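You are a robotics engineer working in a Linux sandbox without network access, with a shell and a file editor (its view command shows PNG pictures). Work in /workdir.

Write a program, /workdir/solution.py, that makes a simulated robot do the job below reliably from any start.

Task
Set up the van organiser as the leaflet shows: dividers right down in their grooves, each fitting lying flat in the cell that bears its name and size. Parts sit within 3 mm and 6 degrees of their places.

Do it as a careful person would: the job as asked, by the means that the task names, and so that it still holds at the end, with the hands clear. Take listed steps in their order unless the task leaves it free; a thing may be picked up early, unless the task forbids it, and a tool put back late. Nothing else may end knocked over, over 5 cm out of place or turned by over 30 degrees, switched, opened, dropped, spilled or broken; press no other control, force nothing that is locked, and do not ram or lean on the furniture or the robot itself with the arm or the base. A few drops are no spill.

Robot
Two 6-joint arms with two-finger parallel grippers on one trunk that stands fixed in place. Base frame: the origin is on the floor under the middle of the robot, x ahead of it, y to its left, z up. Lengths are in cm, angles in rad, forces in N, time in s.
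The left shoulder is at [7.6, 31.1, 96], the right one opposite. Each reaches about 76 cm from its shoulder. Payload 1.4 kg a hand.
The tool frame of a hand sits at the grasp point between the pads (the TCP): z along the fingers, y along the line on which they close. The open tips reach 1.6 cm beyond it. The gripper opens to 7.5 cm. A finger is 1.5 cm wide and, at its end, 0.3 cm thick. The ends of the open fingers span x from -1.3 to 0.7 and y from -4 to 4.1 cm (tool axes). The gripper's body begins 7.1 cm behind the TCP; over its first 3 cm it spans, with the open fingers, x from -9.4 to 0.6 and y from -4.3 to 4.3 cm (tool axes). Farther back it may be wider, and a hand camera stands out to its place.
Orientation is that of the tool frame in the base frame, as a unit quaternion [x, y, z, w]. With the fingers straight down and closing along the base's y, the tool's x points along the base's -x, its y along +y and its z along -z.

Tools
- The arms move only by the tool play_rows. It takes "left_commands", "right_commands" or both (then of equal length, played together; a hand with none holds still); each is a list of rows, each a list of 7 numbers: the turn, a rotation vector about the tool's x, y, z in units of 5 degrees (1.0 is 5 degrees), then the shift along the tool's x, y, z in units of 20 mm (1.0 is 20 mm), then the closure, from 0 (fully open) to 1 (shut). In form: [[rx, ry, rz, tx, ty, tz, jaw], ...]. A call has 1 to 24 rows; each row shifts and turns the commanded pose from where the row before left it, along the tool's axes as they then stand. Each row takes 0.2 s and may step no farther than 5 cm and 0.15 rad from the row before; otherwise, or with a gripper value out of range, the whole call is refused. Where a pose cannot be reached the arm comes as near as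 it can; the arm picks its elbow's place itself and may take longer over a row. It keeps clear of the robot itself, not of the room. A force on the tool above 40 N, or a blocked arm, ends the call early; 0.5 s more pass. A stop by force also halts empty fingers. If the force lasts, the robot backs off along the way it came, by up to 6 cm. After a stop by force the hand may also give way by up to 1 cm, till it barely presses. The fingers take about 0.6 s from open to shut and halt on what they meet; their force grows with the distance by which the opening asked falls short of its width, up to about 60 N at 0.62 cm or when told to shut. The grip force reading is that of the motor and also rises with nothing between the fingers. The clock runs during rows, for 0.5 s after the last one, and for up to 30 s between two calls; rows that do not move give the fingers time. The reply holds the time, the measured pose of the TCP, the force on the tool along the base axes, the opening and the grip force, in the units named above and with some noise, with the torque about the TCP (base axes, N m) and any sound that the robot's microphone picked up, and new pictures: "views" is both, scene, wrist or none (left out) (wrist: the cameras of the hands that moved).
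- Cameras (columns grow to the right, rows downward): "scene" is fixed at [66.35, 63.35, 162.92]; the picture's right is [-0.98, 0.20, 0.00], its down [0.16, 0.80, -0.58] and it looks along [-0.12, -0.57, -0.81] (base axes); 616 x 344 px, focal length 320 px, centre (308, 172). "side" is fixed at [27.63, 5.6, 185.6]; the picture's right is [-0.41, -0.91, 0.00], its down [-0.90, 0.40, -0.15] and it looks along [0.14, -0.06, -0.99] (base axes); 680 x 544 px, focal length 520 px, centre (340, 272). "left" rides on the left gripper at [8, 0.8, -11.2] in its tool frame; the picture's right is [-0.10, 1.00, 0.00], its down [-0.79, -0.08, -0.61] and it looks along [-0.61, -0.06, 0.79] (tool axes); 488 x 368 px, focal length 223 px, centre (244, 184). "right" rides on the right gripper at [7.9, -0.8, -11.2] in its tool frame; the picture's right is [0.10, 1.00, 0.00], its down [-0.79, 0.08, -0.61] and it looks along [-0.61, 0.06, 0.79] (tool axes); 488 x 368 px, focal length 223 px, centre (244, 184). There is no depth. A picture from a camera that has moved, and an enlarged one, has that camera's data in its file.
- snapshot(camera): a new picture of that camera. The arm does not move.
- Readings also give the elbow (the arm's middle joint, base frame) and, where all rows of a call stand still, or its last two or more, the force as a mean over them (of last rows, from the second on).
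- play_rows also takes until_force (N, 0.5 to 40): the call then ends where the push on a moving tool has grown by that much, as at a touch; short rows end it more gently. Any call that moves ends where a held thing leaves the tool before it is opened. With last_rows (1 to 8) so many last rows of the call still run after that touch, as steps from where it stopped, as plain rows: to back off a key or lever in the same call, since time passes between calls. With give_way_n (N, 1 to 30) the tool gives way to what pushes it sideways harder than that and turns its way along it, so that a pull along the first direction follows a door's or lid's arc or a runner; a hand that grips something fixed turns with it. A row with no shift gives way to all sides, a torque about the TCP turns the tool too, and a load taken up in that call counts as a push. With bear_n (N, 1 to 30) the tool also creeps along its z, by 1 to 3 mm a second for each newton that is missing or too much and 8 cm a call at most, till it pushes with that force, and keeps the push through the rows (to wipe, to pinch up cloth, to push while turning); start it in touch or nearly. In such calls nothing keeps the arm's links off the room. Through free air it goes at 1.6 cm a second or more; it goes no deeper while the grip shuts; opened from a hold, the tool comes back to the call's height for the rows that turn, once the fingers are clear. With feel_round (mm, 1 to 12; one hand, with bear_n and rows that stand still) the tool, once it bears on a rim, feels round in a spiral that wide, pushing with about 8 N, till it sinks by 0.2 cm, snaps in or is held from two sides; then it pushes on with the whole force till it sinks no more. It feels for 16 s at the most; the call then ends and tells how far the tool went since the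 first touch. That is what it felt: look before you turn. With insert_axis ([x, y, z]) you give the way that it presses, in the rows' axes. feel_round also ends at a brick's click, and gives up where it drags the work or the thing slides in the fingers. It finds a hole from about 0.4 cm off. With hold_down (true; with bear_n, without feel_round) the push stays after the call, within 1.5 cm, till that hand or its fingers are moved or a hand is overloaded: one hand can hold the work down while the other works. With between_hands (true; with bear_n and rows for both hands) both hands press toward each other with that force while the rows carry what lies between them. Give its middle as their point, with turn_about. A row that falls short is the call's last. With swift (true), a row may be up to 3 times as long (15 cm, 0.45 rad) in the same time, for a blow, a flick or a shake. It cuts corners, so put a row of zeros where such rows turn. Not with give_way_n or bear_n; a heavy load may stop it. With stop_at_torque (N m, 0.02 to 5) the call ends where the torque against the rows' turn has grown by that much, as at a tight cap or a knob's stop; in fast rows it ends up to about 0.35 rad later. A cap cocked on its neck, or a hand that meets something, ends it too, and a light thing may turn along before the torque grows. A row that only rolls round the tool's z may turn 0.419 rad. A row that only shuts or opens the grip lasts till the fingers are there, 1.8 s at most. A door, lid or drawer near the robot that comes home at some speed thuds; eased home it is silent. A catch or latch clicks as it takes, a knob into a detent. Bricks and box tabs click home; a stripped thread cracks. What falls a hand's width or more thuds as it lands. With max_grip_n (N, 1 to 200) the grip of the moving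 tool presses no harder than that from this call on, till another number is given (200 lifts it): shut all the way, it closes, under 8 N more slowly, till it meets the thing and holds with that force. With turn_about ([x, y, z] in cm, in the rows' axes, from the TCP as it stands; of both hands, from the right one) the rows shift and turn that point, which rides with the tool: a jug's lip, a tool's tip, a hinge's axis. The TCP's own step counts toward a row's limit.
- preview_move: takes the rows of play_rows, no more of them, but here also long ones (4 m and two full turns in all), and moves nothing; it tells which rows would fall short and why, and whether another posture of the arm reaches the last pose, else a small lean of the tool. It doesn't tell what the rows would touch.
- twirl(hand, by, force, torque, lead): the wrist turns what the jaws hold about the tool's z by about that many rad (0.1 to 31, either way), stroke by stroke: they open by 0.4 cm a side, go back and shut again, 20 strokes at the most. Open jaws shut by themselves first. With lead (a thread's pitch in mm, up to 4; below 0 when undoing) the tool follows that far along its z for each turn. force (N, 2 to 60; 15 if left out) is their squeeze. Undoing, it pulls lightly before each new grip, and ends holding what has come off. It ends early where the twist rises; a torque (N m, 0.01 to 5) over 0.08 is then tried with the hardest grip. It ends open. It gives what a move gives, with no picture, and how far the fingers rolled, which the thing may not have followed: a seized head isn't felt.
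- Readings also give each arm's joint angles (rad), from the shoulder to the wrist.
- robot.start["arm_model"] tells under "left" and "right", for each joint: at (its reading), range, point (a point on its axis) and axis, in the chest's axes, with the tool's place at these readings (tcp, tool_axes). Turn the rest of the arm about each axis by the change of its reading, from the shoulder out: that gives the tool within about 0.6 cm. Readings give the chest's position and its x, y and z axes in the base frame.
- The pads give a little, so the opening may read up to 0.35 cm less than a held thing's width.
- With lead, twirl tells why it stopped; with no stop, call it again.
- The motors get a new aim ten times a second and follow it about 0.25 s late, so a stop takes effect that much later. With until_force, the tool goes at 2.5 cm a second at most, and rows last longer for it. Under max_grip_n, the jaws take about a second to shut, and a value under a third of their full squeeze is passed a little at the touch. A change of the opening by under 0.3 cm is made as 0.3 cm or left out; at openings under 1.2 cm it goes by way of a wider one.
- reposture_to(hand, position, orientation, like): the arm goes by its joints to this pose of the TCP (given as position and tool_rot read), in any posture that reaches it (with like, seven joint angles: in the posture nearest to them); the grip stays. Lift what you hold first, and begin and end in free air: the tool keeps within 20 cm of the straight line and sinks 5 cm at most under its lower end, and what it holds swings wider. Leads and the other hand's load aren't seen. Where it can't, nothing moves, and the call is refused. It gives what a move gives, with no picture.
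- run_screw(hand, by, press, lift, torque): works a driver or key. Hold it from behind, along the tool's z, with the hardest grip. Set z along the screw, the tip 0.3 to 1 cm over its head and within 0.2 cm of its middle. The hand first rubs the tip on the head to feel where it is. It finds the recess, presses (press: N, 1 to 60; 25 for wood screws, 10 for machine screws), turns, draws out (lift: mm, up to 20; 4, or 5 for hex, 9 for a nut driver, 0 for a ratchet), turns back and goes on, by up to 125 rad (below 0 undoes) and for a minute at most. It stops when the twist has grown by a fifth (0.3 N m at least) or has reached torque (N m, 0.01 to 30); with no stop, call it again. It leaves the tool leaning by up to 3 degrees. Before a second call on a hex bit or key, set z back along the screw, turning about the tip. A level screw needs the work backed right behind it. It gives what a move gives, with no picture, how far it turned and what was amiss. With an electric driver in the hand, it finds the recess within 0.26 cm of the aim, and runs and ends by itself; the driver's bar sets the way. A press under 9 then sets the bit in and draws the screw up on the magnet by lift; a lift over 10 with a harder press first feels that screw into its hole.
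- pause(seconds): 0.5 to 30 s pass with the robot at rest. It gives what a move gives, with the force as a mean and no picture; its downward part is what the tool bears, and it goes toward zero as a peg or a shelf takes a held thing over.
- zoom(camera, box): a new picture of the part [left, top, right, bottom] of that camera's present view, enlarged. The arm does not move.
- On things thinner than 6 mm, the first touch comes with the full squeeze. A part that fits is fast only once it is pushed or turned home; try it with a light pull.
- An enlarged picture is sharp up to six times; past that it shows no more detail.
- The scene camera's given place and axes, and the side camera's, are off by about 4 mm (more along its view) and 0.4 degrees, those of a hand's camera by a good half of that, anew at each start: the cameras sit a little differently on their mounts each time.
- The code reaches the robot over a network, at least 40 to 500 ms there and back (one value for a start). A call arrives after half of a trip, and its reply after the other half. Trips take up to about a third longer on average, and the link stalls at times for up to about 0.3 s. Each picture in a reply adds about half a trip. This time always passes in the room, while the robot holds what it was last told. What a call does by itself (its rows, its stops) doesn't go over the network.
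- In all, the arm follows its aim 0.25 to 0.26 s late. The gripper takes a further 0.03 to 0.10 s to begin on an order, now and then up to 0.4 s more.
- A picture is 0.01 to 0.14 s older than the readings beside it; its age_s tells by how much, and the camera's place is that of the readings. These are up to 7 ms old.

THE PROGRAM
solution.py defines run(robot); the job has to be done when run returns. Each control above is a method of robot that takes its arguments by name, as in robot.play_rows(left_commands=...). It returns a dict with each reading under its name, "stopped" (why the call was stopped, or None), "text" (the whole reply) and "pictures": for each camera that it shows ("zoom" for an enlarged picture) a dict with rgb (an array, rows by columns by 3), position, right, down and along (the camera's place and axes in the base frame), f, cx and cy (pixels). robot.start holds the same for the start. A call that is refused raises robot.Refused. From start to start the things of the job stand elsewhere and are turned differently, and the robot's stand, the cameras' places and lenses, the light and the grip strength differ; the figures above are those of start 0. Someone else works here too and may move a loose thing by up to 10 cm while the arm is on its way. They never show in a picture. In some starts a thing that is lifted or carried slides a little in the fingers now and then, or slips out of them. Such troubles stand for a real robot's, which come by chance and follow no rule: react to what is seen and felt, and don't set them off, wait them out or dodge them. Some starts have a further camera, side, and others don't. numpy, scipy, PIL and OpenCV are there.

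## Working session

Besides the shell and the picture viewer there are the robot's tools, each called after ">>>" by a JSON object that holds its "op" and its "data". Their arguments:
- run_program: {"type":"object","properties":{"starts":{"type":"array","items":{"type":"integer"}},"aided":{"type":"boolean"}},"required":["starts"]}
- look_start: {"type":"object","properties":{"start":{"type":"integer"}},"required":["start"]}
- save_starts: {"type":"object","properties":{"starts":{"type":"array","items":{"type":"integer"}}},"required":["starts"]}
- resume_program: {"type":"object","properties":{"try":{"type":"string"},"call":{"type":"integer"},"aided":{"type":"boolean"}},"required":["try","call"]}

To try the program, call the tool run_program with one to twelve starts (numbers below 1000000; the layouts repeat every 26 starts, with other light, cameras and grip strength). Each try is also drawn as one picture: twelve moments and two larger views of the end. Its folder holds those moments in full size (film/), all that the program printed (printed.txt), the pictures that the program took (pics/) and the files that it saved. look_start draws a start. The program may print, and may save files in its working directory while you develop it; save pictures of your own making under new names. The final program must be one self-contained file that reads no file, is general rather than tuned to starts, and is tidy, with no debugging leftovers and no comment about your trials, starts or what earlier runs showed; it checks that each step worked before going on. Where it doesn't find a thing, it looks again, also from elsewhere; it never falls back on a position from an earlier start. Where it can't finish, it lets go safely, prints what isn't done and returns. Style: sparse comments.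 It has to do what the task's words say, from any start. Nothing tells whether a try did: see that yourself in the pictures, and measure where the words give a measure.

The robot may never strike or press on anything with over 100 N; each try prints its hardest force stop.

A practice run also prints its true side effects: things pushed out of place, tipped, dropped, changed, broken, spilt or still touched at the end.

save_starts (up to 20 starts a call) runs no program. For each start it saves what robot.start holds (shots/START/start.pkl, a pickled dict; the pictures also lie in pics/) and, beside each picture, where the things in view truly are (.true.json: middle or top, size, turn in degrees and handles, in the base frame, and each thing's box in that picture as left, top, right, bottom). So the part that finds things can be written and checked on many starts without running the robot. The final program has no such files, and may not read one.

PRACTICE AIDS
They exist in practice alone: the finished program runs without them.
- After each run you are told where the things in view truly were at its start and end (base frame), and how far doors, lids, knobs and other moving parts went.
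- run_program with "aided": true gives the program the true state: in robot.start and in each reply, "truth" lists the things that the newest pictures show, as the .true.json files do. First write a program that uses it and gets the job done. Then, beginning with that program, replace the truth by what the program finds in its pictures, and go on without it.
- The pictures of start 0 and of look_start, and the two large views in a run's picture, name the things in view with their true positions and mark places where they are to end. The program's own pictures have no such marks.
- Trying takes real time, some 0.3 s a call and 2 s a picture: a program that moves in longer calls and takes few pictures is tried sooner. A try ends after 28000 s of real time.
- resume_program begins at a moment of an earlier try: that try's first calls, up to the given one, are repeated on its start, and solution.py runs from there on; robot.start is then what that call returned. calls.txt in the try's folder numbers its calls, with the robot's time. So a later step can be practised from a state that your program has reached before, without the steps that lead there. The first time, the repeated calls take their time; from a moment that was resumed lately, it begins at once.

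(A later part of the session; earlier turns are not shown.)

```bash
cd /workdir; cat src/f_plan.py src/g_look.py
```

```text
from b_things import *  #DEV

# ---------------------------------------------------------------- planning

LIFT = 5.0


def grasp_costs(arm, grasps, pose, solids, spare=0.05):
    """The cost of each grasp on a part at this pose; infinite where the hand can't be there."""
    tools = pose @ grasps.pose
    back = moved(tools, 2.0 * grasps.away @ pose[:3, :3].T)
    room = joint_room(arm.joints(tools))
    cost = np.full(len(tools), np.inf)
    ok = np.nonzero(room > spare)[0]
    if len(ok):
        room[ok] = np.minimum(room[ok], joint_room(arm.joints(moved(tools[ok], EZ * (LIFT + 0.5)))))
        ok = ok[room[ok] > spare]
        free = clearance(solids, tools[ok], hand_balls(grasps.width[ok] + PLAY, arm.side), 1.0)
        ok, free = ok[free > 0], free[free > 0]
        free = np.minimum(free, clearance(solids, back[ok], hand_balls(grasps.width[ok] + PLAY, arm.side), 1.0))
        cost[ok] = np.where(free > 0, 5 * np.exp(-np.abs(free) / 0.2) + 3 * np.exp(-room[ok] / 0.09), np.inf)
    return cost


class Move:
    def __init__(self, cost=np.inf, arm=None, grasp=None, place=None):
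        self.cost, self.arm, self.grasp, self.place = cost, arm, grasp, place


def cheapest(cost, count):
    best = np.argsort(cost)[:count]
    return best[np.isfinite(np.take(cost, best))]


def plan_move(arms, part, target, solids, stages, direct, avoid):
    """The next move of a part: to its target if one grasp will do, else to the best of the stages on the way."""
    g = part.grasps
    first = {arm: g.cost + avoid(arm, g) + grasp_costs(arm, g, part.pose, solids) for arm in arms}
    last = {arm: g.cost + grasp_costs(arm, g, target, solids) for arm in arms}
    best = Move()
    for arm, turn in itertools.product(arms * direct, part.turns):
        i = cheapest(first[arm], 8000 // len(part.turns))
        cost = first[arm][i] + grasp_costs(arm, g[i], target @ turn, solids)
        if len(i) and cost.min() < best.cost:
            best = Move(cost.min(), arm, g[i[cost.argmin()]], target @ turn)
    if best.cost < 4.5:
        return best
    picks = {arm: varied(g, first[arm]) for arm in arms}
    puts = {arm: varied(g, last[arm]) for arm in arms}
    for stage in stages:
        def options(choice, costs):
            for arm, turn in itertools.product(arms, part.turns):
                i = choice[arm]
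                if len(i):
                    cost = costs[arm][i] + grasp_costs(arm, g[i], stage @ turn, solids)
                    yield Move(cost.min(), arm, g[i[cost.argmin()]], stage @ turn)

        move = min(options(picks, first), key=lambda m: m.cost, default=Move())
        if move.cost + 2 < best.cost:
            move.cost += 1 + min([30] + [m.cost for m in options(puts, last)])
            best = min(best, move, key=lambda m: m.cost)
    return best


def add_grasps(arms, part, solids, rng):
    """More grasps for a fitting that is hard to get at."""
    for _ in range(14):
        g = part.sample_grasps(rng)
        part.grasps += g[np.isfinite([grasp_costs(arm, g, part.pose, solids) for arm in arms]).any(0)][:150]


def varied(grasps, cost, count=40):
    """Cheap grasps that differ from one another."""
    chosen, cost = [], cost.copy()
    while len(chosen) < count and np.isfinite(cost.min()):
        i = cost.argmin()
        chosen.append(i)
        unlike = norm(grasps.pose[:, :3, :3] - grasps.pose[i, :3, :3], axis=(1, 2))
        cost += 1.5 * np.exp(-unlike / 0.4)
        cost[i] = np.inf
    return np.array(chosen, int)


def free_places(part, solids, arms, tray, rng, count=70):
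    """Places where a fitting can lie for a while, those that both hands reach well first."""
    x, y = grid(np.arange(-14.5, 8, 1.0), np.arange(-38, 39, 1.0))
    outside = (np.abs(x) > HALF_X + 2) | (np.abs(y) > HALF_Y + 2)
    spots = np.c_[x, y, 0 * x][outside]
    cells = apply(tray, np.array([[-ROW, -y, FLOOR] for y, _ in CELLS.values()]))
    spots = np.r_[spots[rng.integers(len(spots), size=1500)], np.repeat(cells, 25, 0)]
    R = rot(np.outer(rng.integers(24, size=len(spots)) * np.pi / 12, EZ))
    poses = frame(R, spots + EZ * part.radius - R @ part.middle)
    standing = [s for s in solids if s.bounds[1, 2] > FLOOR + 0.05]
    room = clearance(standing, poses, part.balls)
    poses = poses[(room > 0.6) & (poses[:, 0, 3] > BOARD[0, 0] + (6 if part.kind == 'coupling' else 1.8))]
    far = np.max([norm(poses[:, :2, 3] - arm.shoulder[:2], axis=1) for arm in arms], 0)
    near = np.min([norm(poses[:, :2, 3] - arm.shoulder[:2], axis=1) for arm in arms], 0)
    order = np.argsort(np.where(np.arange(len(far)) % 3, far, near + 15) + rng.normal(0, 4, len(far)))
    return poses[order[:count]]


def plan_handover(giver, taker, solids, rng, count=6000):
    """Joints at which one hand holds a divider upright in the air, within easy reach of the other."""
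    yaw, tilt = rng.normal(0, 0.5, count) + np.pi * rng.integers(2, size=count), rng.normal(0, 0.25, count)
    R = rot(np.outer(yaw, EZ)) @ rot(np.outer(tilt, EX))
    poses = frame(R, rng.uniform((-13, -22, 11), (2, 22, 19), (count, 3)))
    tools = poses @ inv(giver.grip)
    q = giver.joints(tools)
    reach = np.max([joint_room(taker.joints(poses @ frame(tool_turn(flip, 0.25), 5 * EZ))) for flip in (0, np.pi)], 0)
    cost = 4 * np.exp(-joint_room(q) / 0.2) + 4 * np.exp(-reach / 0.2) + 4 * tilt ** 2 + 0.08 * poses[:, 2, 3]
    cost += 2 * giver.side * tools[:, 1, 2]
    ok = cheapest(np.where(np.minimum(joint_room(q), reach) > 0.1, cost, np.inf), 500)
    ok = ok[clearance(solids, tools[ok], hand_balls(7.5, giver.side), 3.0) > 2.5] if len(ok) else ok
    return q[ok[0]] if len(ok) else None


def viewpoint(arm, point, distance, solids, unlike=(), side_wanted=EZ):
    """Joints from which the camera looks at a point, if possible from another side than the eyes in unlike."""
    slant, side, roll, ahead = grid(rad(np.arange(4, 62, 8)), rad(np.arange(0, 360, 30)), rad(np.arange(0, 360, 20)),
                                    (0.25, 0.42))
    way = np.c_[np.sin(slant) * np.cos(side), np.sin(slant) * np.sin(side), np.cos(slant)]
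    R = rot(np.cross(EZ, way) * (slant / np.sin(slant))[:, None]) @ rot(np.outer(roll, EZ)) @ DOWN
    tools = frame(R @ rot(np.outer(-ahead, EX)), point + distance * way) @ inv(arm.model.mount)
    q = arm.joints(tools)
    cost = 6 * (1 - way @ side_wanted) + 0.1 * norm(q - arm.q, axis=1) + 0.6 * (1 + tools[:, 2, 2]) - ahead + 0.1 * q[:, 5] ** 2
    cost += sum(1.5 * np.exp(-(norm(way - unit(eye - point), axis=1) / 0.4) ** 2) for eye in unlike)
    ok = cheapest(np.where(joint_room(q) > 0.08, cost, np.inf), 900)
    ok = ok[clearance(solids, tools[ok], hand_balls(7.5, arm.side), 3.0) > 2.9] if len(ok) else ok
    return q[ok[0]] if len(ok) else None


def route(arm, goal, solids):
    """Joint poses by way of which the hand and its load get to the goal, with the more room the farther from the ends."""
    def spare(stops):
        path = arm.model.tool(np.vstack([np.linspace(a, b, 40) for a, b in zip([arm.q, *stops], stops)]))
        room = clearance(solids, path, arm.balls(), 2.5)
        way = np.r_[0, np.cumsum(norm(np.diff(path[:, :3, 3], axis=0), axis=1))]
        wanted = np.minimum(room[0] + 0.12 * way, room[-1] + 0.12 * (way[-1] - way)).clip(None, 2.5) - 0.25
        return (room - wanted).min() - 9 * (room.min() < min(room[0] - 0.25, room[-1] - 0.25, 0.3))

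    best = spare([goal]), [goal]
    tools = arm.model.tool(np.array([arm.q, goal]))
    for up, back in ((3, 0), (6, 0), (4, 6), (8, 6), (10, 0), (10, 12), (5, 14), (14, 8)):
        if best[0] > 0:
            break
        inward = unit((arm.shoulder - tools[:, :3, 3]) * [1, 1, 0])
        via = np.clip(arm.joints(moved(tools, EZ * up + back * inward)), LIMITS[:, 0] + 0.08, LIMITS[:, 1] - 0.08)
        for stops in ([via[0], goal], [via[1], goal], [*via, goal]):
            least = spare(stops)
            if least > min(best[0] + 0.05, 0) and best[0] <= 0:
                best = least, stops
    if best[0] < -0.3: dbg('TIGHT route', best[0], tools[:, :3, 3].ravel())  #DBG
    if best[0] < -9:
        raise Trouble('no free way for the hand')
    return best[1]
from e_find import *  #DEV
from f_plan import *  #DEV

# ---------------------------------------------------------------- getting about and looking

class Bench:
    """The two arms, what they have seen and how they get about."""

    def __init__(self, robot):
        self.robot, self.rng = robot, np.random.default_rng(0)
        pictures = robot.start['pictures']
        tray = rough_tray([View(p, camera_pose(p)) for name, p in pictures.items() if name in ('scene', 'side')], WORK_AREA)
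        self.arms = [Arm(robot, name, inv(tray)) for name in ('left', 'right')]
        self.dividers = [Divider(groove(row, y)) for row, ys in GROOVES.items() for y in ys]
        self.fittings = [Fitting(kind, size) for size in (22, 15) for kind in CELLS]
        self.parts = self.dividers + self.fittings
        self.fixed = [Solid.upright(box) for box in (BOARD, TABLE, NEIGHBOURS, *RAILS, *CHOCKS)]
        self.tray, self.tray_lost, self.slide = np.eye(4), False, np.zeros(3)
        self.unseen = [Solid.upright([[-22, -56, 0], [24, 50, 5]])]
        self.leaflet = [Solid.upright([[18, -40, 0], [45, 40, 30]])]
        self.trunk = [Solid.upright(TRUNK).placed(inv(tray))]
        self.busy = None

    @property
    def clock(self):
        return max(arm.reply['clock'] for arm in self.arms)

    def other(self, arm):
        return self.arms[arm is self.arms[0]]

    @staticmethod
    def shapes(parts, but=None):
        return [s for p in parts if p is not but and p.pose is not None for s in p.solids(p.pose)]

    def solids(self, but=None):
        return self.fixed + self.leaflet + [wall.placed(self.tray) for wall in TRAY] + self.shapes(self.parts, but)

    def obstacles(self, arm):
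        unseen = self.unseen * any(part.pose is None for part in self.parts)
        return self.solids(arm.load) + self.other(arm).solids() + self.trunk + unseen

    def in_tray(self, pose):
        return pose is not None and (np.abs((inv(self.tray) @ pose)[:2, 3]) < (HALF_X, HALF_Y)).all()

    def shift_tray(self, tray):
        for part in self.parts:
            if self.in_tray(part.pose):
                part.pose = tray @ inv(self.tray) @ part.pose
        self.tray = tray
        for arm in self.arms:
            arm.carry()

    def park(self, arm):
        goal = inverse(frame(DOWN, (23, 48 * arm.side, 100)), arm.side)
        if np.abs(goal - arm.q).max() > 0.1:
            self.travel(arm, goal)

    def use(self, arm):
        if not self.other(arm).load:
            self.park(self.other(arm))
        self.busy = arm

    def correct(self, part, pose):
        part.pose = pose
        for arm in self.arms:
            if arm.load is part:
                arm.grip = inv(arm.tool) @ pose

    def travel(self, arm, goal):
        for q in route(arm, goal, self.obstacles(arm)):
            arm.swing(q)

    def sight(self, arm, picture):
        """The camera's pose on the tray, from the picture, or None if the tray isn't seen well enough."""
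        back, sure = inv(self.tray), len(arm.model.sights) >= 4
        guess = back @ arm.tool @ arm.model.mount
        solids = [solid.placed(back) for solid in self.shapes(self.parts) + self.other(arm).solids()]
        dump('look', arm.name, arm.q, arm.lean, arm.width, picture, solids, guess, arm.reply.get('truth'), self.slide, arm.model.base0, arm.model.mount0, bool(arm.load))  #DBG
        fit = best_tray_fit(View(picture, guess, arm.model.mount, arm.width), solids, self.rng, self.tray_lost or not sure)
        lifted = sure and np.abs(apply(guess @ inv(fit.pose), WALLS[:, 0])[:, 2]).max() > 1.5
        seen = fit.good and not lifted and (fit.firm or (sure and not self.tray_lost))
        self.tray_lost = not seen and (self.tray_lost or (sure and (fit.missing or (lifted and fit.firm))))
        dbg('      look', arm.name, 'no tray' if not seen else ((fit.pose @ inv(guess) @ back @ arm.tool)[:3, 3] - (back @ arm.tool)[:3, 3]) * 10, np.array(fit[2:]), 'MISSING' * int(self.tray_lost))  #DBG
        return fit if seen else None

    def learn(self, arm, fit):
        """Shares the error of the camera's expected pose between the arm's model and the tray's place."""
        G = untwist(inv(fit.pose) @ twist(np.eye(6)[[0, 1, 5]] * 1e-4) @ fit.pose).T * 1e4
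        miss = untwist(inv(self.tray @ fit.pose) @ arm.tool @ arm.model.mount)
        wide, doubt = np.diag([2, 2, 0.1]) ** 2, np.diag([0.15] * 3 + [0.004] * 3) ** 2
        x, y, yaw = wide @ G.T @ np.linalg.solve(fit.covariance + doubt + G @ wide @ G.T, miss)
        if self.slide.any() and (np.hypot(x, y) > 0.6 or abs(yaw) > 0.025):
            dbg('SHOVED', x, y, yaw, fit.firm)  #DBG
            if not fit.firm:
                return
            self.shift_tray(self.tray @ flat(x, y, 0, yaw))
        G = G * self.slide
        x, y, yaw = self.slide * (G.T @ arm.model.learn(arm.q, arm.lean, self.tray @ fit.pose, fit.covariance + G @ G.T))
        self.shift_tray(self.tray @ flat(x, y, 0, yaw))

    def look(self, arm, guide=True):
        """A picture from the hand. Only a guide corrects what is known; else the picture is posed by the tray."""
        arm.send([], 1, views='wrist')
        picture = arm.reply['pictures'][arm.name]
        fit = self.sight(arm, picture)
        if fit and guide:
            self.learn(arm, fit)
        pose = self.tray @ fit.pose if fit and not guide else arm.tool @ arm.model.mount
        view = View(picture, pose, arm.model.mount, arm.width, self.tray)
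        view.screens = self.other(arm).solids()
        view.picture = picture; view.truth = arm.reply.get('truth'); view.width = arm.width; watch_truth(view.truth)  #DBG
        return view

    def find_tray(self, arms):
        """If the tray is no longer where it was, looks for it from high up."""
        views = []
        for y in (0, 0, 14, -14):
            if self.tray_lost:
                arm = self.aim(arms, apply(self.tray, y * EY[None])[0], (37, 33, 29), [view.eye for view in views])
                views += [self.look(arm)] if arm else []
                if arm and self.tray_lost:
                    self.shift_tray(rough_tray(views, np.zeros(3)))
                    self.look(arm)
                dbg('FIND TRAY', self.tray[:3, 3], self.tray_lost)  #DBG
        if self.tray_lost:
            raise Hopeless('the tray was not found')

    def look_closely(self, arm, part, guide=True):
        """An enlarged picture of where the part is thought to be."""
        view = self.look(arm, guide)
        if self.tray_lost:
            raise Trouble('the tray has moved')
        uv = view.project(np.vstack([s.outline() for s in part.solids(part.pose)]))
        low, high = np.clip([uv.min(0), uv.max(0)], 0, view.size)
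        margin = 1.3 * view.f / norm(part.pose[:3, 3] - view.eye)
        half = view.size * np.clip((((high - low) / 2 + margin) / view.size).max(), 1 / 12, 1 / 2)
        middle = np.clip((low + high) / 2, half, view.size - half)
        reply = self.robot.zoom(camera=arm.name, box=[int(round(v)) for v in np.r_[middle - half, middle + half]])
        close = View(reply['pictures']['zoom'], view.pose, view.mount, arm.width, self.tray)
        close.screens = view.screens
        close.picture = reply['pictures']['zoom']; close.truth = view.truth; close.width = arm.width  #DBG
        return close

    def aim(self, arms, point, distances, unlike=(), side=EZ):
        """Brings the camera of the first of the arms that can to look at a point. Returns that arm, or None."""
        for arm, distance in itertools.product(arms, distances):
            q = viewpoint(arm, point, distance, self.obstacles(arm), unlike, side)
            if q is not None:
                with contextlib.suppress(Trouble):
                    self.use(arm)
                    arm.closure = 1.0
                    self.travel(arm, q)
                    return arm
        return None

    def nearest(self, point):
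        return sorted(self.arms, key=lambda arm: norm(arm.shoulder - point) - 8 * (arm is self.busy))

    def calibrate(self, arm):
        """Looks at the tray from several sides till the arm's model is good."""
        eyes = []
        for x, y, distance in ((-3, 3, 33), (-4, 8, 26), (0, -2, 28), (-5, 9, 22), (2, 6, 24), (-4, 2, 22), (0, 0, 32),
                               (-5, 12, 30), (-5, -4, 30), (0, 8, 28)):
            if len(arm.model.sights) < 6 and self.aim([arm], np.array([x, y * arm.side, 0.0]), [distance], eyes):
                eyes.append(self.look(arm).eye)
        if len(arm.model.sights) < 4:
            raise Hopeless('the tray was not found')

    def sweep(self, arm, earlier=()):
        """Pictures of this arm's half of the bench."""
        spots = (-13, 10), (-11, 35), (12, 36), (13, 22), (-2, 46), (15, 0)
        eyes = [view.eye for view in earlier]
        return [self.look(arm) for x, y in spots if self.aim([arm], np.array([x, y * arm.side, 0.0]), [31], eyes)]

    def survey(self):
        views = []
        for arm in self.arms[::-1]:
            self.calibrate(arm)
            views += self.sweep(arm)
        self.slide = np.array([0.1, 0.1, 0.005])
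        foot = find_leaflet(views)
        if foot is not None:
            self.leaflet = leaflet_solids(foot)
        for divider, y in zip(self.dividers, RACK_Y):
            divider.pose = flat(RACK_X, y, Divider.HALF[2])
        for part, pose in find_fittings(self.fittings, views, self.solids()).items():
            part.pose = pose

    def inspect(self, part):
        """Takes a close look at a part and corrects its pose; False if it isn't about there."""
        pose, share = (self.inspect_divider if part.kind == 'divider' else self.inspect_fitting)(part)
        if share < part.PROOF:
            self.lose(part)
        else:
            self.correct(part, part.upright(pose))
        return part.pose is not None

    def view_of(self, part, side=EZ):
        """A list with a close view of the part, from elsewhere than the last ones; empty if none can be had."""
        middle = apply(part.pose, part.middle[None])[0]
        arm = self.aim([arm for arm in self.nearest(middle) if not arm.load], middle, (22, 19, 27, 33), part.eyes[-2:], side)
        views = [self.look_closely(arm, part)] if arm else []
        part.eyes += [view.eye for view in views]
        return views

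    def inspect_fitting(self, part):
        best = part.pose, 0.0
        for _ in range(3):
            for view in self.view_of(part) if best[1] < 0.78 else ():
                fit = refine(part, part.pose, view, self.solids(part), self.tray)
                note('inspect', view, part, *fit, self.solids(part))  #DBG
                best = best_fit([best, fit])
                part.pose = best[0] if best[1] > part.PROOF else part.pose
        return best

    def inspect_divider(self, part):
        """Seen from both sides. A divider that is about in a groove and about down is right in it."""
        views = [view for way in (0.6, -0.6) for view in self.view_of(part, unit(EZ + way * part.pose[:3, 1] * [1, 1, 0]))]
        for view in views * int(self.in_tray(part.pose)):
            view.pose = self.tray @ inv(view.tray) @ view.pose
        others, seats = self.solids(part), self.tray @ SEATS
        pose, share = best_fit(fit_part(part, part.pose, views, others, s + YELLOW[:5], TOPPLED) for s in ([], ROUGH))
        for view in views: note('inspect', view, part, pose, share, others)  #DBG
        if abs(pose[2, 2]) < 0.9 and not bevels_below(pose, views):
            pose = pose @ frame(rot(EX * np.pi))
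        seated = (np.abs(untwist(inv(seats) @ pose)) < (0.8, 0.4, 0.25, 0.2, 0.05, 0.1)).all(1)
        return seats[seated.argmax()] if seated.any() else pose, share

    @staticmethod
    def lose(part):
        part.pose, part.last = None, part.pose[:3, 3] * [1, 1, 0]

    def search(self, part):
        """Looks for a part, first round where it last was and then all over the bench, twice."""
        views = []
        for wide in (False, True, True)[part.last is None:]:
            if wide:
                for arm in self.nearest(np.zeros(3)):
                    views += self.sweep(arm, views)
            else:
                for out in radial(np.arange(5) * 2 * np.pi / 5)[0]:
                    eyes = [view.eye for view in views]
                    arm = self.aim(self.nearest(part.last), part.last + 3 * out, (30, 25, 35), eyes, unit(EZ + 0.5 * out))
                    views += [self.look(arm)] if arm else []
            dump('search', [(v.picture, v.pose, v.mount, v.width, v.tray) for v in views], views[-1].truth, part.name, [(p.name, p.pose) for p in self.parts], self.tray, self.leaflet)  #DBG
            if part.kind == 'divider':
                part.pose = find_stray(part, views, self.leaflet + self.shapes(self.dividers), self.solids(), self.rng)
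            else:
                self.match_fittings(views)
            if part.pose is not None and self.inspect(part):
                return True
        return False

    def match_fittings(self, views):
        """Gives up the fittings whose places show empty, and finds all that are missing, large ones first."""
        for part in self.fittings:
            if part.pose is not None:
                share, weight = cover(part, part.pose, views, self.solids(part))
                dbg('    cover', part.name, share, weight)  #DBG
                if weight > 0.5 and share < -0.1:
                    self.lose(part)
        for part in sorted(self.fittings, key=area, reverse=True):
            if part.pose is None:
                alike = self.fixed[2:3] + self.leaflet + self.shapes(self.fittings)
                part.pose = find_stray(part, views, alike, self.solids(), self.rng)
```

```bash
cd /workdir; cat src/h_job.py; sed -n 175,240p src/b_things.py
```

```text
from g_look import *  #DEV

# ---------------------------------------------------------------- the job

PATIENCE = 7000  # seconds


class Job(Bench):
    def opening(self, arm, tool, away, width, part):
        """As wide as the fingers can open here with room to spare."""
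        tools = moved(tool, np.outer((0, 1, 2), away))
        rooms = [clearance(self.solids(part), tools, hand_balls(width + play, arm.side), 0.3).min() + 0.01 * play
                 for play in (PLAY, 1.4, 2.0)]
        return min(7.5, width + (PLAY, 1.4, 2.0)[np.argmax(rooms)])

    def home_in(self, arm, part, edgewise):
        """Corrects the pose of a part that the hand is about to take."""
        view, others = self.look_closely(arm, part), self.solids(part)
        if part.kind == 'divider':
            pose, share = fit_part(part, part.pose, [view], others, YELLOW, FACE_ON if edgewise else EDGE_ON)
        else:
            pose, share = best_fit(fit_part(part, part.pose, [view], others, s, NUDGED) for s in (FINE, ROUGH[2:] + FINE))
        note('home', view, part, pose, share, others)  #DBG
        if share < part.PROOF - 0.1:
            raise Trouble(f'the {part.name} has gone')
        self.correct(part, pose)

    def pick(self, part, move):
        arm, grasp, planned = move.arm, move.grasp, part.pose
        tips = apply(grasp.pose, 1.2 * EZ[None])
        edgewise = part.kind == 'divider' and grasp.width > 1

        def stance(back, up=0):
            """The planned grasp, following the part's place and heading but not its slant."""
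            turn = rot(EZ * rotvec(part.pose[:3, :3] @ planned[:3, :3].T)[2]) @ planned[:3, :3]
            R = turn @ grasp.pose[:3, :3]
            return frame(R, apply(part.pose, tips)[0] - 1.2 * R[:, 2] + back * turn @ grasp.away + up * EZ)

        self.use(arm)
        width = self.opening(arm, stance(0), planned[:3, :3] @ grasp.away, grasp.width, part)
        arm.closure = 1 - width / 7.5
        self.travel(arm, arm.joints(stance(2.5, 2.5)))
        for back in (2.5, 0):
            self.home_in(arm, part, edgewise)
            room = clearance(self.solids(part), stance(0)[None], hand_balls(width, arm.side))[0]
            if room < -0.2 or gap(planned, part.pose)[1] > 0.15 or joint_room(arm.joints(stance(0))) < 0.01:
                raise Trouble(f'the {part.name} lies differently')
            arm.line(stance(back), 0.7)
            arm.settle(stance(back), EZ, tries=4 if back else 6)
        dbg('    at', (untwist(inv(stance(0)) @ arm.tool) * [10, 10, 10, 57, 57, 57]).round(1))  #DBG
        if gap(arm.tool, stance(0))[0] > 0.7:
            raise Trouble('the hand met something')
        if edgewise:
            arm.settle(stance(0), EZ, (0.15, 0.15, 0.2, 0.012, 0.012, 0.03), 6)
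            arm.line(stance(-0.7), 0.25, free=False)
            dbg('    pressed', (untwist(inv(stance(0)) @ arm.tool) * [10, 10, 10, 57, 57, 57]).round(1), arm.reply[arm.name + '_wrist_force'])  #DBG
        arm.open_to(0, max_grip_n=25 if edgewise else 200)
        dbg('    shut', arm.width, grasp.width, (untwist(inv(stance(0)) @ arm.tool) * [10, 10, 10, 57, 57, 57]).round(1))  #DBG
        if not max(0.07, grasp.width - 0.5) < arm.width < grasp.width + (0.04 if grasp.width < 3 else 0.3):
            arm.open_to(width)
            raise Trouble(f'the {part.name} was missed')
        grip = inv(arm.tool) @ part.pose
        arm.take(part, moved(grip, -EY * apply(grip, tips)[0, 1]))
        giver, low = self.other(arm), arm.tool
        if giver.load:
            giver.load = None
            giver.open_to(giver.width + 2)
            giver.line(giver.tool @ flat(0, 0, -5))
            self.use(arm)
        self.rise(arm)
        if part.kind == 'divider' and self.in_tray(planned) and planned[2, 3] < RIM:
            self.look(arm)
            if self.tray_lost:
                arm.line(low, 0.5, free=False)
                raise Trouble('the divider is stuck in the tray')

    def rise(self, arm):
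        """Straight up, till the fingers and what they hold are over the tray's rim."""
        part = arm.load
        lowest = min(s.bounds[0, 2] for s in part.solids(part.pose)) if part else arm.tool[2, 3] - 1.6
        if lowest < FLOOR + LIFT:
            arm.line(moved(arm.tool, EZ * max(1.5, FLOOR + LIFT - lowest)))

    def fit_held(self, arm, views, tries):
        """The first good fit of the held part by ever wider searches, or else the best."""
        part = arm.load
        pose, share, others = part.pose, 0.0, self.solids(part)
        for stages, spread in tries:
            if share < part.PROOF + 0.12:
                fit = fit_part(part, part.pose, views, others, stages, spread, inv(arm.grip) @ flat(0, 0, 1.2))
                pose, share = fit if fit[1] > share + 0.1 else (pose, share)
        for view in views: note('grip', view, part, pose, share, others)  #DBG
        return pose, share

    def check_grip(self, arm):
        """Whether the hand's own camera shows the fitting about where it was in the fingers."""
        part = arm.load
        pose, share = self.fit_held(arm, [self.look_closely(arm, part)], [(FINE, GRIPPED / 2), (FINE, GRIPPED)])
        if share > part.PROOF:
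            arm.take(part, inv(arm.tool) @ pose)
        return share > part.PROOF

    def check_from_side(self, arm):
        """Sees with the other hand how the part sits in the fingers."""
        part = arm.load
        if part.kind == 'divider':
            self.look(arm)
            views, tries = [], [(stages + YELLOW[2:], IN_PLANE) for stages in ([], ROUGH)]
        else:
            views, tries = [self.look_closely(arm, part)], [(FINE, GRIPPED), (ROUGH + FINE, 3 * GRIPPED), (2 * ROUGH + FINE, SWUNG)]
        views.append(self.look_closely(self.other(arm), part, guide=False))
        pose, share = self.fit_held(arm, views, tries)
        if share > part.PROOF - 0.1:
            arm.take(part, inv(arm.tool) @ pose)

    def lay(self, arm, part, place, careful):
        def stance(up):
            return moved(place() @ inv(arm.grip), up * EZ)

        arm.line(stance(0.9), 0.7)
        if not self.check_grip(arm) and careful:
            raise Trouble(f'the {part.name} has slid in the fingers')
        arm.line(stance(0.1), 0.5)
        arm.settle(stance(0.04), apply(arm.grip, part.middle[None])[0], (0.06, 0.06, 0.08, 0.03, 0.03, 0.02))
        dbg('    down', (untwist(inv(place()) @ part.pose) * [10, 10, 10, 57, 57, 57]).round(1), arm.reply[arm.name + '_wrist_force'])  #DBG
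        if part.pose[2, 3] > place()[2, 3] + 0.6:
            raise Trouble(f'the {part.name} does not go down')

    def slot(self, arm, part, place):
        """The near corner goes in first and up to its wall, so that the far corner clears the other wall."""
        near = -np.sign(place()[:3, 0] @ self.tray[:3, 0])
        corners = Divider.HALF * [[near, 0, -1], [-near, 0, -1]]

        def stance(depth, shift, lean):
            turn = frame(rot(EY * near * rad(lean)), corners[0] + [near * shift, 0, RIM - FLOOR - depth])
            return place() @ turn @ flat(*-corners[0]) @ inv(arm.grip)

        arm.line(stance(-0.5, -0.2, 5), 0.5)
        self.check_from_side(arm)
        point = apply(arm.grip, corners)[0]
        arm.settle(stance(-0.3, -0.2, 5), point, (0.08, 0.06, 0.15, 0.03, 0.012, 0.012))
        for depth, shift, lean, tries in ((0.4, -0.2, 5, 2), (0.42, 0.12, 5, 2), (1.3, 0.18, 5, 0), (2.3, 0.2, 0, 0)):
            goal = stance(depth, shift, lean)
            arm.line(goal, 0.3, free=False)
            arm.settle(goal, point, (0.12, 0.15, 0.12, 0.04, 0.02, 0.02), tries)
            arm.settle(goal, point, (0.24, 0.22, 0.35, 0.04, 0.03, 0.02), 3 * (depth < 2))
            short = apply(arm.tool, point[None])[0] - apply(goal, point[None])[0]
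            dbg('    slot', depth, (short * 10).round(1), (untwist(inv(goal) @ arm.tool)[3:] * 57).round(1), arm.reply[arm.name + '_wrist_force'], truly(self, arm))  #DBG
            if depth < 2 and (short[2] > 0.7 or abs(short[1]) > 0.4):
                raise Trouble('the divider is not in its groove')
        self.check_from_side(arm)
        ends = apply(inv(place()) @ part.pose, corners) - corners
        dbg('    ends', ends.ravel() * 10)  #DBG
        if np.abs(ends[:, 1]).max() > 0.3 or ends[:, 2].max() > 2.6:
            raise Trouble('the divider is not in its groove')

    def stages(self, part, cells=True):
        """Places where a part can wait."""
        if part.kind != 'divider':
            places = free_places(part, self.solids(part), self.arms, self.tray, self.rng)
            return [place for place in places if cells or not self.in_tray(place)]
        places = self.tray @ np.array([groove(-1, y) for y in SPARE_GROOVES])
        return places[clearance(self.shapes(self.parts, part), places, part.balls) > 0.5]

    def place_for_grip(self, arm, grasp, places):
        """The best of the places for the held part as it sits in the fingers, or None."""
        part = arm.load
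        held = Grasps(inv(arm.grip)[None], grasp.away[None], np.array([grasp.width - 0.4]), 0)
        options = [place @ turn for place in places for turn in part.turns]
        solids = self.solids(part)
        best = cheapest([grasp_costs(arm, held, moved(place, 0.15 * EZ), solids, 0.01)[0] for place in options], 1)
        return options[best[0]] if len(best) else None

    def place(self, part, move):
        """Sets the held part down as planned or, if that won't work, wherever it can wait."""
        arm, spot, tray = move.arm, move.place, move.tray

        def place():
            return self.tray @ inv(tray) @ spot if self.in_tray(spot) else spot

        for attempt in range(7):
            try:
                self.find_tray([arm])
                if attempt > 3 or self.place_for_grip(arm, move.grasp, [place()]) is None:
                    spare = self.place_for_grip(arm, move.grasp, self.stages(part))
                    spot, tray = (spot, tray) if spare is None else (spare, self.tray)
                    self.use(arm)
                self.travel(arm, arm.joints(moved(place() @ inv(arm.grip), (LIFT + 0.3) * EZ)))
                if part.kind == 'divider' or not self.check_grip(arm):
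                    side = unit(EZ - 1.1 * arm.side * self.tray[:3, 1])
                    self.aim([self.other(arm)], part.pose[:3, 3] - 1.8 * EZ, (29, 33, 38, 25), side=side)
                    self.check_from_side(arm)
                if self.place_for_grip(arm, move.grasp, [place()]) is None and attempt < 2:
                    raise Trouble(f'the {part.name} has slid in the fingers')
                self.slot(arm, part, place) if part.kind == 'divider' else self.lay(arm, part, place, attempt < 1)
                break
            except Trouble as trouble:
                dbg('TROUBLE placing', part.name, trouble)  #DBG
                if not arm.holding:
                    raise trouble
                self.rise(arm)
        else:
            raise Trouble(f'the {part.name} could not be set down')
        away = place()[:3, :3] @ move.grasp.away
        arm.load, part.pose = None, place()
        if part.kind != 'divider':
            arm.open_to(arm.width + 0.4, rest=5)  # a gap so small that nothing rolls away
        arm.open_to(self.opening(arm, arm.tool, away, move.grasp.width, part))
        arm.line(moved(arm.tool, 2.5 * away), 0.7)
        self.rise(arm)

    def let_go(self):
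        """Lowers whatever is held till it touches, opens and brings the hands up."""
        for arm in self.arms:
            with contextlib.suppress(Trouble):
                if arm.holding:
                    steps = moved(arm.tool, -np.outer(np.arange(0.25, 25, 0.25), EZ))
                    free = clearance(self.solids(arm.load), steps, arm.balls()) > 0
                    arm.line(steps[free.argmin()], 0.5, free=False)
            with contextlib.suppress(Trouble):
                if arm.load:
                    if not arm.holding:
                        self.lose(arm.load)
                    arm.load = None
                    arm.open_to(arm.width + PLAY)
                self.rise(arm)

    def hold_out(self, part):
        """Takes a fallen divider in any way and holds it upright in the air. Returns the hand that is to take it over."""
        g, solids = part.makeshift, self.solids(part)
        costs = np.array([g.cost + self.wariness(part, arm, g) + grasp_costs(arm, g, part.pose, solids) for arm in self.arms])
        if not np.isfinite(costs.min()):
            raise Trouble('the hands cannot get at the divider')
        k, i = np.unravel_index(costs.argmin(), costs.shape)
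        giver, taker = self.arms[k], self.arms[1 - k]
        dbg('PUT hold out', giver.name, costs.min(), part.pose[:3, 3], part.pose[:3, 1], g[i].width, g[i].pose[:3, 3], g[i].pose[:3, 2])  #DBG
        part.failed.append((giver, g[i].pose))
        self.pick(part, Move(arm=giver, grasp=g[i]))
        q = plan_handover(giver, taker, self.obstacles(giver), self.rng)
        if q is None:
            raise Trouble('the divider cannot be handed over')
        self.travel(giver, q)
        if not self.inspect(part):
            raise Trouble('the divider has slid in the fingers')
        return taker

    def wariness(self, part, arm, grasps):
        """The added cost of grasps like those that have failed, and of those in the other hand's way."""
        cost = sum(4 * np.exp(-norm(grasps.pose[:, :3, :3] - pose[:3, :3], axis=(1, 2)) / 0.4)
                   for failed, pose in part.failed if failed is arm)
        for back in (0, 3) * bool(self.other(arm).load):
            tools = part.pose @ moved(grasps.pose, back * grasps.away)
            room = clearance(self.other(arm).solids(), tools, hand_balls(2.2, arm.side))
            cost = cost + np.where(room > 0.1, 2 * np.exp(-np.abs(room) / 0.5), np.inf)
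        return cost

    def shift(self, part, direct=True):
        """One pick and place, towards the part's target."""
        def plan(arms):
            return plan_move(arms, part, self.tray @ part.target, self.solids(part), self.stages(part, direct), direct,
                             functools.partial(self.wariness, part))

        move = plan(self.arms)
        if part.kind == 'divider' and move.arm is None:
            move = plan([self.hold_out(part)])
        elif part.kind != 'divider' and move.cost > 9:
            add_grasps(self.arms, part, self.solids(part), self.rng)
            move = plan(self.arms)
        part.hemmed_in = move.arm is None
        if part.hemmed_in:
            raise Trouble(f'the hands cannot get at the {part.name}')
        move.tray = self.tray
        dbg('PUT', part.name, move.arm.name, round(move.cost, 1), 'from', part.pose[:3, 3].round(1), 'to', move.place[:3, 3].round(1), 'w', move.grasp.width, 'z', (part.pose @ move.grasp.pose)[:3, 2], max(a.reply['clock'] for a in self.arms))  #DBG
        part.failed.append((move.arm, move.grasp.pose))
        self.pick(part, move)
        self.place(part, move)
        part.failed.pop()

    def in_the_way(self, part):
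        """A stray part that lies in this one's place or, where the hands can't get at this one, beside it."""
        for other in self.parts:
            if other is not part and other.pose is not None and not self.in_place(other):
                at_target, beside = clearance(self.shapes([other]), np.array([self.tray @ part.target, part.pose]), part.balls, 9)
                if at_target < -0.1 or (part.hemmed_in and other.kind != 'divider' and beside < 4):
                    part.hemmed_in = False
                    return other
        return None

    def in_place(self, part, share=1.0):
        """Whether a part is within that share of the allowed error."""
        if part.pose is None:
            return False
        targets = self.tray @ part.target @ part.turns
        target = targets[gap(targets, part.pose)[1].argmin()]
        off = apply(inv(target) @ part.pose, part.middle[None])[0] - part.middle
        return norm(off) < 0.3 * share and gap(target, part.pose)[1] < rad(6) * share

    def locate(self, part):
        if self.clock > PATIENCE:
            raise Hopeless('it is taking too long')
        self.find_tray(self.arms)
        return (part.pose is not None and self.inspect(part)) or self.search(part)

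    def set_aside(self, part):
        for _ in range(3):
            try:
                return self.locate(part) and self.shift(part, direct=False)
            except Trouble as trouble:
                dbg('TROUBLE', part.name, trouble)  #DBG
                self.let_go()

    def is_done(self, part, share):
        """Whether a part is seen in its place. One that seems only just off gets a second look."""
        return any(self.locate(part) and self.in_place(part, share) for k in range(2) if k == 0 or self.in_place(part, 2.2))

    def put(self, part, share):
        """Looks and moves by turns till the part is seen in its place. Returns how many moves it began."""
        for moves in range(9):
            try:
                if self.is_done(part, share if moves < 3 else 0.87) or part.pose is None or moves == 8:
                    dbg('DONE', part.name, moves, self.clock)  #DBG
                    break
                other = self.in_the_way(part)
                self.set_aside(other) if other else self.shift(part)
            except Trouble as trouble:
                dbg('TROUBLE', part.name, trouble)  #DBG
                self.let_go()
        return moves

    def work(self):
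        self.survey()
        for part in self.fittings:
            with contextlib.suppress(Trouble):
                if part.kind == 'coupling' and self.locate(part) and abs(part.pose[2, 0]) > 0.1:
                    self.set_aside(part)
        for share in (0.7, 0.87, 0.87, 0.87):
            dbg('ROUND')  #DBG
            if not sum(self.put(part, share) for part in self.parts):
                break

    def finish(self):
        self.let_go()
        for arm in self.arms:
            with contextlib.suppress(Trouble):
                self.park(arm)
        left = [part.name for part in self.parts if not self.in_place(part)]
        print('Not in place: ' + ', '.join(left) if left else 'All dividers and fittings are in place.')


def run(robot):
    job = Job(robot)
    try:
        job.work()
    except Exception as trouble:
        import traceback; dbg('CRASH', traceback.format_exc())  #DBG
        print(f'Stopped: {trouble}.')
    job.finish()
        for arm in pose[:3, :3] @ self.arms:
            axis, origin = arm[:, 0], pose[:3, 3]
            across = (eye - origin) - dot(eye - origin, axis) * axis
            front, side = unit(across), unit(np.cross(axis, across))
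            limb = np.arccos(min(0.9, r / norm(across)))
            for s, a in itertools.product(np.linspace(inner + 0.25, outer - 0.15, 8), (limb, -limb)):
                n = front * np.cos(a) + side * np.sin(a)
                rows.append(np.r_[origin + s * axis + r * n, axis, n, 0])
            open_end = dot(eye - origin - outer * axis, axis) > 0
            for a in np.linspace(-np.pi, np.pi, 30, endpoint=False):
                n, along = front * np.cos(a) + side * np.sin(a), side * np.cos(a) - front * np.sin(a)
                facing = abs(a) < limb
                if facing or open_end:
                    rows.append(np.r_[origin + outer * axis + r * n, along, axis + 0.3 * n * (not facing), facing and open_end])
                if abs(a) < limb - 0.3:
                    rows.append(np.r_[origin + self.ring * axis + r * n, along, axis, 2])
        rows = np.array(rows)
        solids, way = self.solids(pose), unit(eye - rows[:, :3])
        hidden = ray_meets(solids, rows[:, :3], way, np.arange(0.3, 8, 0.4))
        backed = ray_meets(solids, rows[:, :3] + 0.2 * rows[:, 6:9], -way, np.arange(-0.4, 8, 0.4))
        rows[(rows[:, 9] == 0) & backed, 9] = 1
        rows = rows[~hidden]
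        return rows[:, :3], rows[:, 3:6], rows[:, 6:9], rows[:, 9]

    @staticmethod
    def colour(view):
        return view.grey

    def upright(self, pose):
        """The same place, by the fitting's symmetry with its z pointing up."""
        if self.kind != 'coupling':
            axis = unit(np.array([1.0, -(self.kind == 'elbow'), 0]))
            return pose @ frame(rot(axis * np.pi * (pose[2, 2] < 0)))
        x, y = pose[:3, 0], unit(np.cross(EZ, pose[:3, 0]))
        return frame(np.c_[x, y, np.cross(x, y)], pose[:3, 3])

    def sample_grasps(self, rng, count=9000):
        """Across a sleeve or, for some, along an arm from its end to the end or the back opposite."""
        pitch, roll = rad(rng.uniform(-35, 78, count)), rad(rng.normal(0, 14, count)).clip(-0.62, 0.62)
        back, depth = rng.uniform(0.55, 1.9, count), rng.uniform(0.2, 0.8, count)
        k = rng.integers(len(self.arms), size=count)
        arms = self.arms[k]
        point = arms[:, :, 0] * (self.reach - back)[:, None]
        width = np.full(count, 2 * self.radius)
        cost = 5 * roll ** 2 + 3 * (back - 1.3) ** 2
        if self.kind != 'cross':
            end = rng.random(count) < 0.25
            along = self.arms[k * (self.kind == 'elbow')][end, :, 0]
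            behind = self.reach if self.kind == 'coupling' else self.waist
            point[end], width[end] = along * (self.reach - behind) / 2, self.reach + behind
            if self.kind == 'elbow':
                point[end] += 0.5 * self.arms[1 - k[end], :, 0]
            arms[end] = self.arms[k * (self.kind == 'elbow')][end] @ rot(EZ * np.pi / 2)
            roll[end] *= 0.35
            cost[end] = 2.5 + 1.5 * (self.kind == 'elbow') + 50 * roll[end] ** 2
        R = arms @ tool_turn(np.pi * rng.integers(2, size=count), pitch, roll)
        away = (arms @ rot(np.outer(roll, EX)))[:, :, 2]
        tips = point - away * (depth - 0.5 * np.abs(np.sin(pitch)))[:, None]
        pose = frame(R, tips - 1.5 * R[:, :, 2])
        lever = norm(point - self.arms[:, :, 0].mean(0) * self.reach * 0.55, axis=1)
        room = clearance(self.solids(np.eye(4)), pose, hand_balls(width + PLAY))
        cost += (pitch - 0.1) ** 2 + 0.15 * lever + 6 * (depth - 0.65) ** 2 + 2 * np.exp(-np.maximum(room, 0) / 0.12)
        return Grasps(pose, away, width, cost)[room > 0.08]


class Divider:
```

```bash
cd /workdir; cat dev/wrap.py dev/p1.py dev/p2.py dev/ed.py dev/build.py src/dbgtool.py solution.py; cat dev/r4.py dev/r1.py
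```

```text
import sys,builtins,os; sys.path[:0]=['/workdir/src','/workdir/dev']
from dbgtool import *
from h_job import *
S={'n':0,'o':None}
def tname(f): return 'yellow divider' if f.kind=='divider' else ('large ' if f.size==22 else 'small ')+f.kind
def terr(f,P,T):
    if not T or S['o'] is None: return ''
    m=apply(P,f.middle[None])[0];ts=[t for t in T if t['name']==tname(f)]
    if not ts: return 'not in truth'
    t=min(ts,key=lambda t:norm(np.array(t['centre'])-S['o']-m));c=m-(np.array(t['centre'])-S['o']);tr=[u for u in T if u['name']=='van organiser'];J=S['job'];w=''
    if tr and J.in_tray(P): dt=J.tray[:2,3]-(np.array(tr[0]['centre'])-S['o'])[:2];w=' tray %s %.1f/%.0f'%((dt*10).round(1),np.degrees(np.arctan2(J.tray[1,0],J.tray[0,0])),tr[0]['yaw']+90)
    per={'cross':90,'coupling':180,'divider':180}.get(f.kind,360)
    R=P[:3,:3]@rot(-EZ*np.pi/2*(f.kind in('tee','elbow','divider')))
    y=(np.degrees(np.arctan2(R[1,0],R[0,0]))-t['yaw']+per/2)%per-per/2
    return 'ERR %s yaw %.1f tilt %.0f/%s'%((c*10).round(1),y,np.degrees(abs(np.arcsin(P[2,0])) if f.kind=='coupling' else np.arccos(min(1,P[2,2]))),t['tilt'])+w
def note(tag,v,f,P,share,others):
    S['n']+=1;d=untwist(inv(f.pose)@P)*[10,10,10,57,57,57]
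    dbg('   ',S['n'],tag,f.name,'%.2f'%share,'d',d.round(1),terr(f,P,v.truth))
    im=v.rgb.copy()
    for Q,col in ((f.pose,(0,0,255)),(P,(255,0,0))):
        pts,uv,n,k=edges_in_view(v,f.edges(Q,v.eye),others)
        for u in uv: cv2.circle(im,tuple(int(x) for x in (u-.5)*8),7,col,-1,cv2.LINE_AA,3)
    cv2.putText(im,'%d %s %s %.2f'%(S['n'],tag,f.name,share),(4,16),0,.55,(255,255,255),2)
    os.makedirs('n',exist_ok=True);Image.fromarray(im.clip(0,255).astype(np.uint8)).save('n/%03d.jpg'%S['n'],quality=88)
    dump('note',v.picture,v.pose,v.mount,v.width,v.truth,S['n'],tag,f.name,f.pose,P,share,[(p.name,p.pose) for p in S['job'].parts if p is not f])
builtins.note=note
_i=Job.__init__
def init(self,robot):
    _i(self,robot);S['job']=self
    o=inv(self.arms[0].model.base0)[:3,3];S['o']=np.array([round((o[0]-1.3)/5)*5+1.3,round((o[1]-2)/5)*5+2,73.2])
    dv=[t for t in robot.start.get('truth',[]) if 'div' in t['name']]
    if dv: S['o'][0]=dv[0]['centre'][0]+8.5;S['o'][1]=min([(t['centre'][1]-y for t in dv[:1] for y in RACK_Y)][0],key=lambda y:abs(y-S['o'][1]))
    dbg('origin',S['o'],o)
Job.__init__=init
def truly(job,arm):
    T=arm.reply.get('truth')
    if not T or not arm.load: return ''
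    arm.carry();return terr(arm.load,arm.load.pose,T)
builtins.truly=truly

LAST={}
def watch_truth(T):
    """Logs things that moved without being held."""
    if not T: return
    J=S['job'];held=[tname(a.load) for a in J.arms if a.load]
    for name in {t['name'] for t in T}:
        ts=[t for t in T if t['name']==name]
        if 'div' in name: continue
        c=np.array(ts[0]['centre'])
        if name in LAST and name not in held and norm(c-LAST[name][0])>0.35 and not LAST[name][1]: dbg('MOVED',name,LAST[name][0]-S['o'],'->',c-S['o'],ts[0].get('tilt'),ts[0].get('yaw'))
        LAST[name]=c,name in held
builtins.watch_truth=watch_truth
import h_job
h_job.PATIENCE=3400
_d=builtins.dbg
def dbg2(*a):
    _d(*a)
    if str(a[0]).startswith('TROUBLE'):
        S['t']=S.get('t',0)+1
        if S['t']>16: h_job.PATIENCE=0
builtins.dbg=dbg2

import json
if os.path.exists('/workdir/dev/inject.py'): exec(open('/workdir/dev/inject.py').read())
import sys,time; sys.path[:0]=['/workdir/src','/workdir/dev']
from dbgtool import *
from h_job import *
from common import load,tray_xy,truth
def from_truth(f,t,o):
    c=np.array(t['centre'])-o;yaw=rad(t['yaw'])+{'tee':np.pi/2,'elbow':np.pi/2}.get(f.kind,0);R=rot(EZ*yaw)
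    if 35>t['tilt']>3 and not (f.kind=='coupling' and (c[2]<0 or c[0]<13)) and c[2]>.2:
        d=c[:2]-np.clip(c[:2],BOARD[0,:2]+3,BOARD[1,:2]-3);d=unit(np.r_[d,0])
        if f.kind=='coupling': d=R[:,0]*np.sign(R[:,0]@d+1e-9)
        R=rot(np.cross(EZ,d)*rad(t['tilt']))@R
    return frame(R,c-R@f.middle)
class R: pass
def make(st):
    r=R();r.start=load(st);o=tray_xy(st);J=Job(r)
    for a in J.arms: a.model.base0=inv(flat(*o))
    J.trunk=[Solid.upright(TRUNK).placed(inv(flat(*o)))]
    J.leaflet=leaflet_solids(flat(19,0,-1.2))
    for f in J.fittings: f.pose=from_truth(f,[t for t in truth(st) if t['name']==('large ' if f.size==22 else 'small ')+f.kind][0],o)
    for d,y in zip(J.dividers,RACK_Y): d.pose=flat(RACK_X,y,1.8)
    return J
if __name__=='__main__':
    J=make(22);f=J.fittings[5];print(f.name,f.pose.round(2))
    for p in J.parts[:11]: p.pose=p.target
    arm=J.arms[1];g=f.grasps;tools=f.pose@g.pose;q=arm.joints(tools);room=joint_room(q)
    free=clearance(J.solids(f),tools,hand_balls(g.width+PLAY,arm.side),1.0)
    for i in np.argsort(-np.where(free>0,room,-9))[:8]: print(round(room[i],3),round(free[i],2),q[i],tools[i][:3,2],g.width[i].round(1),g.cost[i].round(1))
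    print()
    for i in np.argsort(-room)[:8]: print(round(room[i],3),round(free[i],2),q[i],tools[i][:3,2],g.width[i].round(1),g.cost[i].round(1))
    print(J.arms[1].reply['arm_model']['right'] if 'arm_model' in J.arms[1].reply else '')
from p1 import *
for st in map(int,sys.argv[1:]):
    J=make(st);out=[];t0=time.time()
    for d in J.dividers: d.pose=d.target
    for p in J.fittings:
        w=p.name[:2]+p.name[-2:-1]+':'
        for n in range(4):
            m=plan_move(J.arms,p,p.target,J.solids(p),J.stages(p),True,lambda a,g:0)
            if m.arm is None: w+='FAIL';break
            w+=m.arm.name[0].upper()+'%.0f'%m.cost;p.pose=m.place
            if J.in_place(p): break
        p.pose=p.target;out.append(w)
    print(st,tray_xy(st)[:2].round(),' '.join(out),round(time.time()-t0),flush=True)
def sub(p,*pairs):
    p='/workdir/src/'+p;s=open(p).read()
    for a,b in zip(pairs[::2],pairs[1::2]):
        assert s.count(a)==1,(p,a,s.count(a));s=s.replace(a,b)
    open(p,'w').write(s)
def cut(p,a,b,new):
    p='/workdir/src/'+p;s=open(p).read();i=s.index(a);j=s.index(b,i+1) if b else len(s)
    open(p,'w').write(s[:i]+new+s[j:])
import sys,re
if len(sys.argv)>1 and sys.argv[1]=='dev':
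    open('/workdir/solution.py','w').write("import sys; sys.path[:0]=['/workdir/src','/workdir/dev']\nfrom wrap import *\n");sys.exit()
out=''
for m in 'a_base b_things c_arm d_view e_find f_plan g_look h_job'.split():
    lines=[l for l in open(f'/workdir/src/{m}.py').read().split('\n') if not l.rstrip().endswith(('#DEV','#DBG'))]
    out+='\n'.join(lines).strip('\n')+'\n\n\n'
out=re.sub(r'\n{4,}','\n\n\n',out).rstrip('\n')+'\n'
dest=sys.argv[1] if len(sys.argv)>1 else '/workdir/solution.py'
open(dest,'w').write(out)
compile(out,dest,'exec');print(len(out.split('\n')),'lines')
import pickle, numpy as np, builtins
from PIL import Image
np.set_printoptions(precision=2,suppress=True,linewidth=200)
_f=None
def dbg(*a):
    global _f
    if _f is None: _f=open('log.txt','a')
    print(*[round(float(x),3) if isinstance(x,(float,np.floating)) else x for x in a],file=_f,flush=True)
def dump(*a):
    with open('dump.pkl','ab') as f: pickle.dump(a,f)
def loads(run):
    out=[]
    with open(f'/workdir/runs/{run}/dump.pkl','rb') as f:
        while True:
            try: out.append(pickle.load(f))
            except EOFError: return out
builtins.dbg=dbg;builtins.dump=dump
import sys; sys.path[:0]=['/workdir/src','/workdir/dev']
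from wrap import *
from r1 import *
from PIL import ImageDraw
runs=sys.argv[1:]
W=Image.new('RGB',(1600,1000),'white');D=ImageDraw.Draw(W);k=0
for run in runs:
  S=sights(run)
  for name,side in (('left',1),('right',-1)):
    s=[x for x in S if x['name']==name and x['firm']]
    tr=np.array([x['tray'] for x in S if x['tray']]);t0=tr[0];tn=[x['n'] for x in S if x['tray']]
    for x in s: x['W']=moved(x['pose'],np.array([np.interp(x['n'],tn,tr[:,i]) for i in range(3)])-t0)
    M=Calibration(side,s[0]['base0'],s[0]['mount0'])
    f=[x for x in s if x['q'][2]>.8]
    M.sights=[(x['q'],x['lean'],x['W'],x['cov']+np.diag([.05]*3+[.002]*3)**2) for x in f[:-1]]
    for _ in range(4): M.learn(f[-1]['q'],f[-1]['lean'],f[-1]['W'],f[-1]['cov']);M.sights.pop()
    M.local=None
    ox,oy=(k%4)*400,(k//4)*250;k+=1
    D.line([ox,oy+125,ox+390,oy+125],'grey');D.text((ox+60,oy+5),run+' '+name+' '+str(np.degrees(M.params[12:18]).round(1)),'black')
    for v in (.5,.6,.7,.8,1.): D.line([ox+(v-.4)*300,oy+120,ox+(v-.4)*300,oy+130],'grey')
    for x in s:
        T=x['W']@inv(M.mount);P=M.tool(x['q'],x['lean']);Wr=lambda T:apply(T,np.array([[-4.4,0,-16.63]]))[0];d=(Wr(T)-Wr(P))*10
        out,ac=radial(-side*x['q'][0])
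        for v,c in ((d@out,'red'),(d[2],'blue'),(d@ac,'green')):
            px,py=ox+(min(x['q'][2],1.7)-.4)*300,oy+125-v*7;D.ellipse([px-2,py-2,px+2,py+2],c)
W.save('/workdir/view/a.png')
from q2 import *
import os
def sights(run):
    fn=f'/tmp/s_{run}.pkl'
    if os.path.exists(fn): return pickle.load(open(fn,'rb'))
    rng=np.random.default_rng(0);out=[]
    for n,e in enumerate(looks(run)):
        _,name,q,lean,width,pic,solids,guess,truth,slide,base0,mount0,load=e
        f=best_tray_fit(View(pic,guess,mount0,width),solids,rng,n<2 or (n<14 and len([o for o in out if o['name']==name])<3))
        tr=[t for t in truth or [] if t['name']=='van organiser']
        if f.good: out.append(dict(n=n,name=name,q=q,lean=lean,pose=f.pose,cov=f.covariance,firm=f.firm,fit=tuple(map(int,f[2:])),base0=base0,mount0=mount0,load=load,guess=guess,tray=tr[0]['centre'] if tr else None))
    pickle.dump(out,open(fn,'wb'));return out
if __name__=='__main__':
  run=sys.argv[1];S=sights(run)
  for name,side in (('left',1),('right',-1)):
    s=[x for x in S if x['name']==name and x['firm']]
    M=Calibration(side,s[0]['base0'],s[0]['mount0'])
    M.sights=[(x['q'],x['lean'],x['pose'],x['cov']+np.diag([.1]*3+[.002]*3)**2) for x in s[:-1]]
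    for _ in range(4): M.learn(s[-1]['q'],s[-1]['lean'],s[-1]['pose'],s[-1]['cov']);M.sights.pop()
    M.local=None
    print(name,len(s),np.degrees(M.params[12:]).round(2))
    for x in s:
        T=x['pose']@inv(M.mount);P=M.tool(x['q'],x['lean']);d=(T[:3,3]-P[:3,3])*10
        if norm(d)>float(sys.argv[2]): print(x['n'],x['fit'],d.round(1),np.degrees(rotvec(T[:3,:3]@P[:3,:3].T)).round(1),'q',x['q'].round(2),x['lean'].round(0),x['load'],x['tray'])
```

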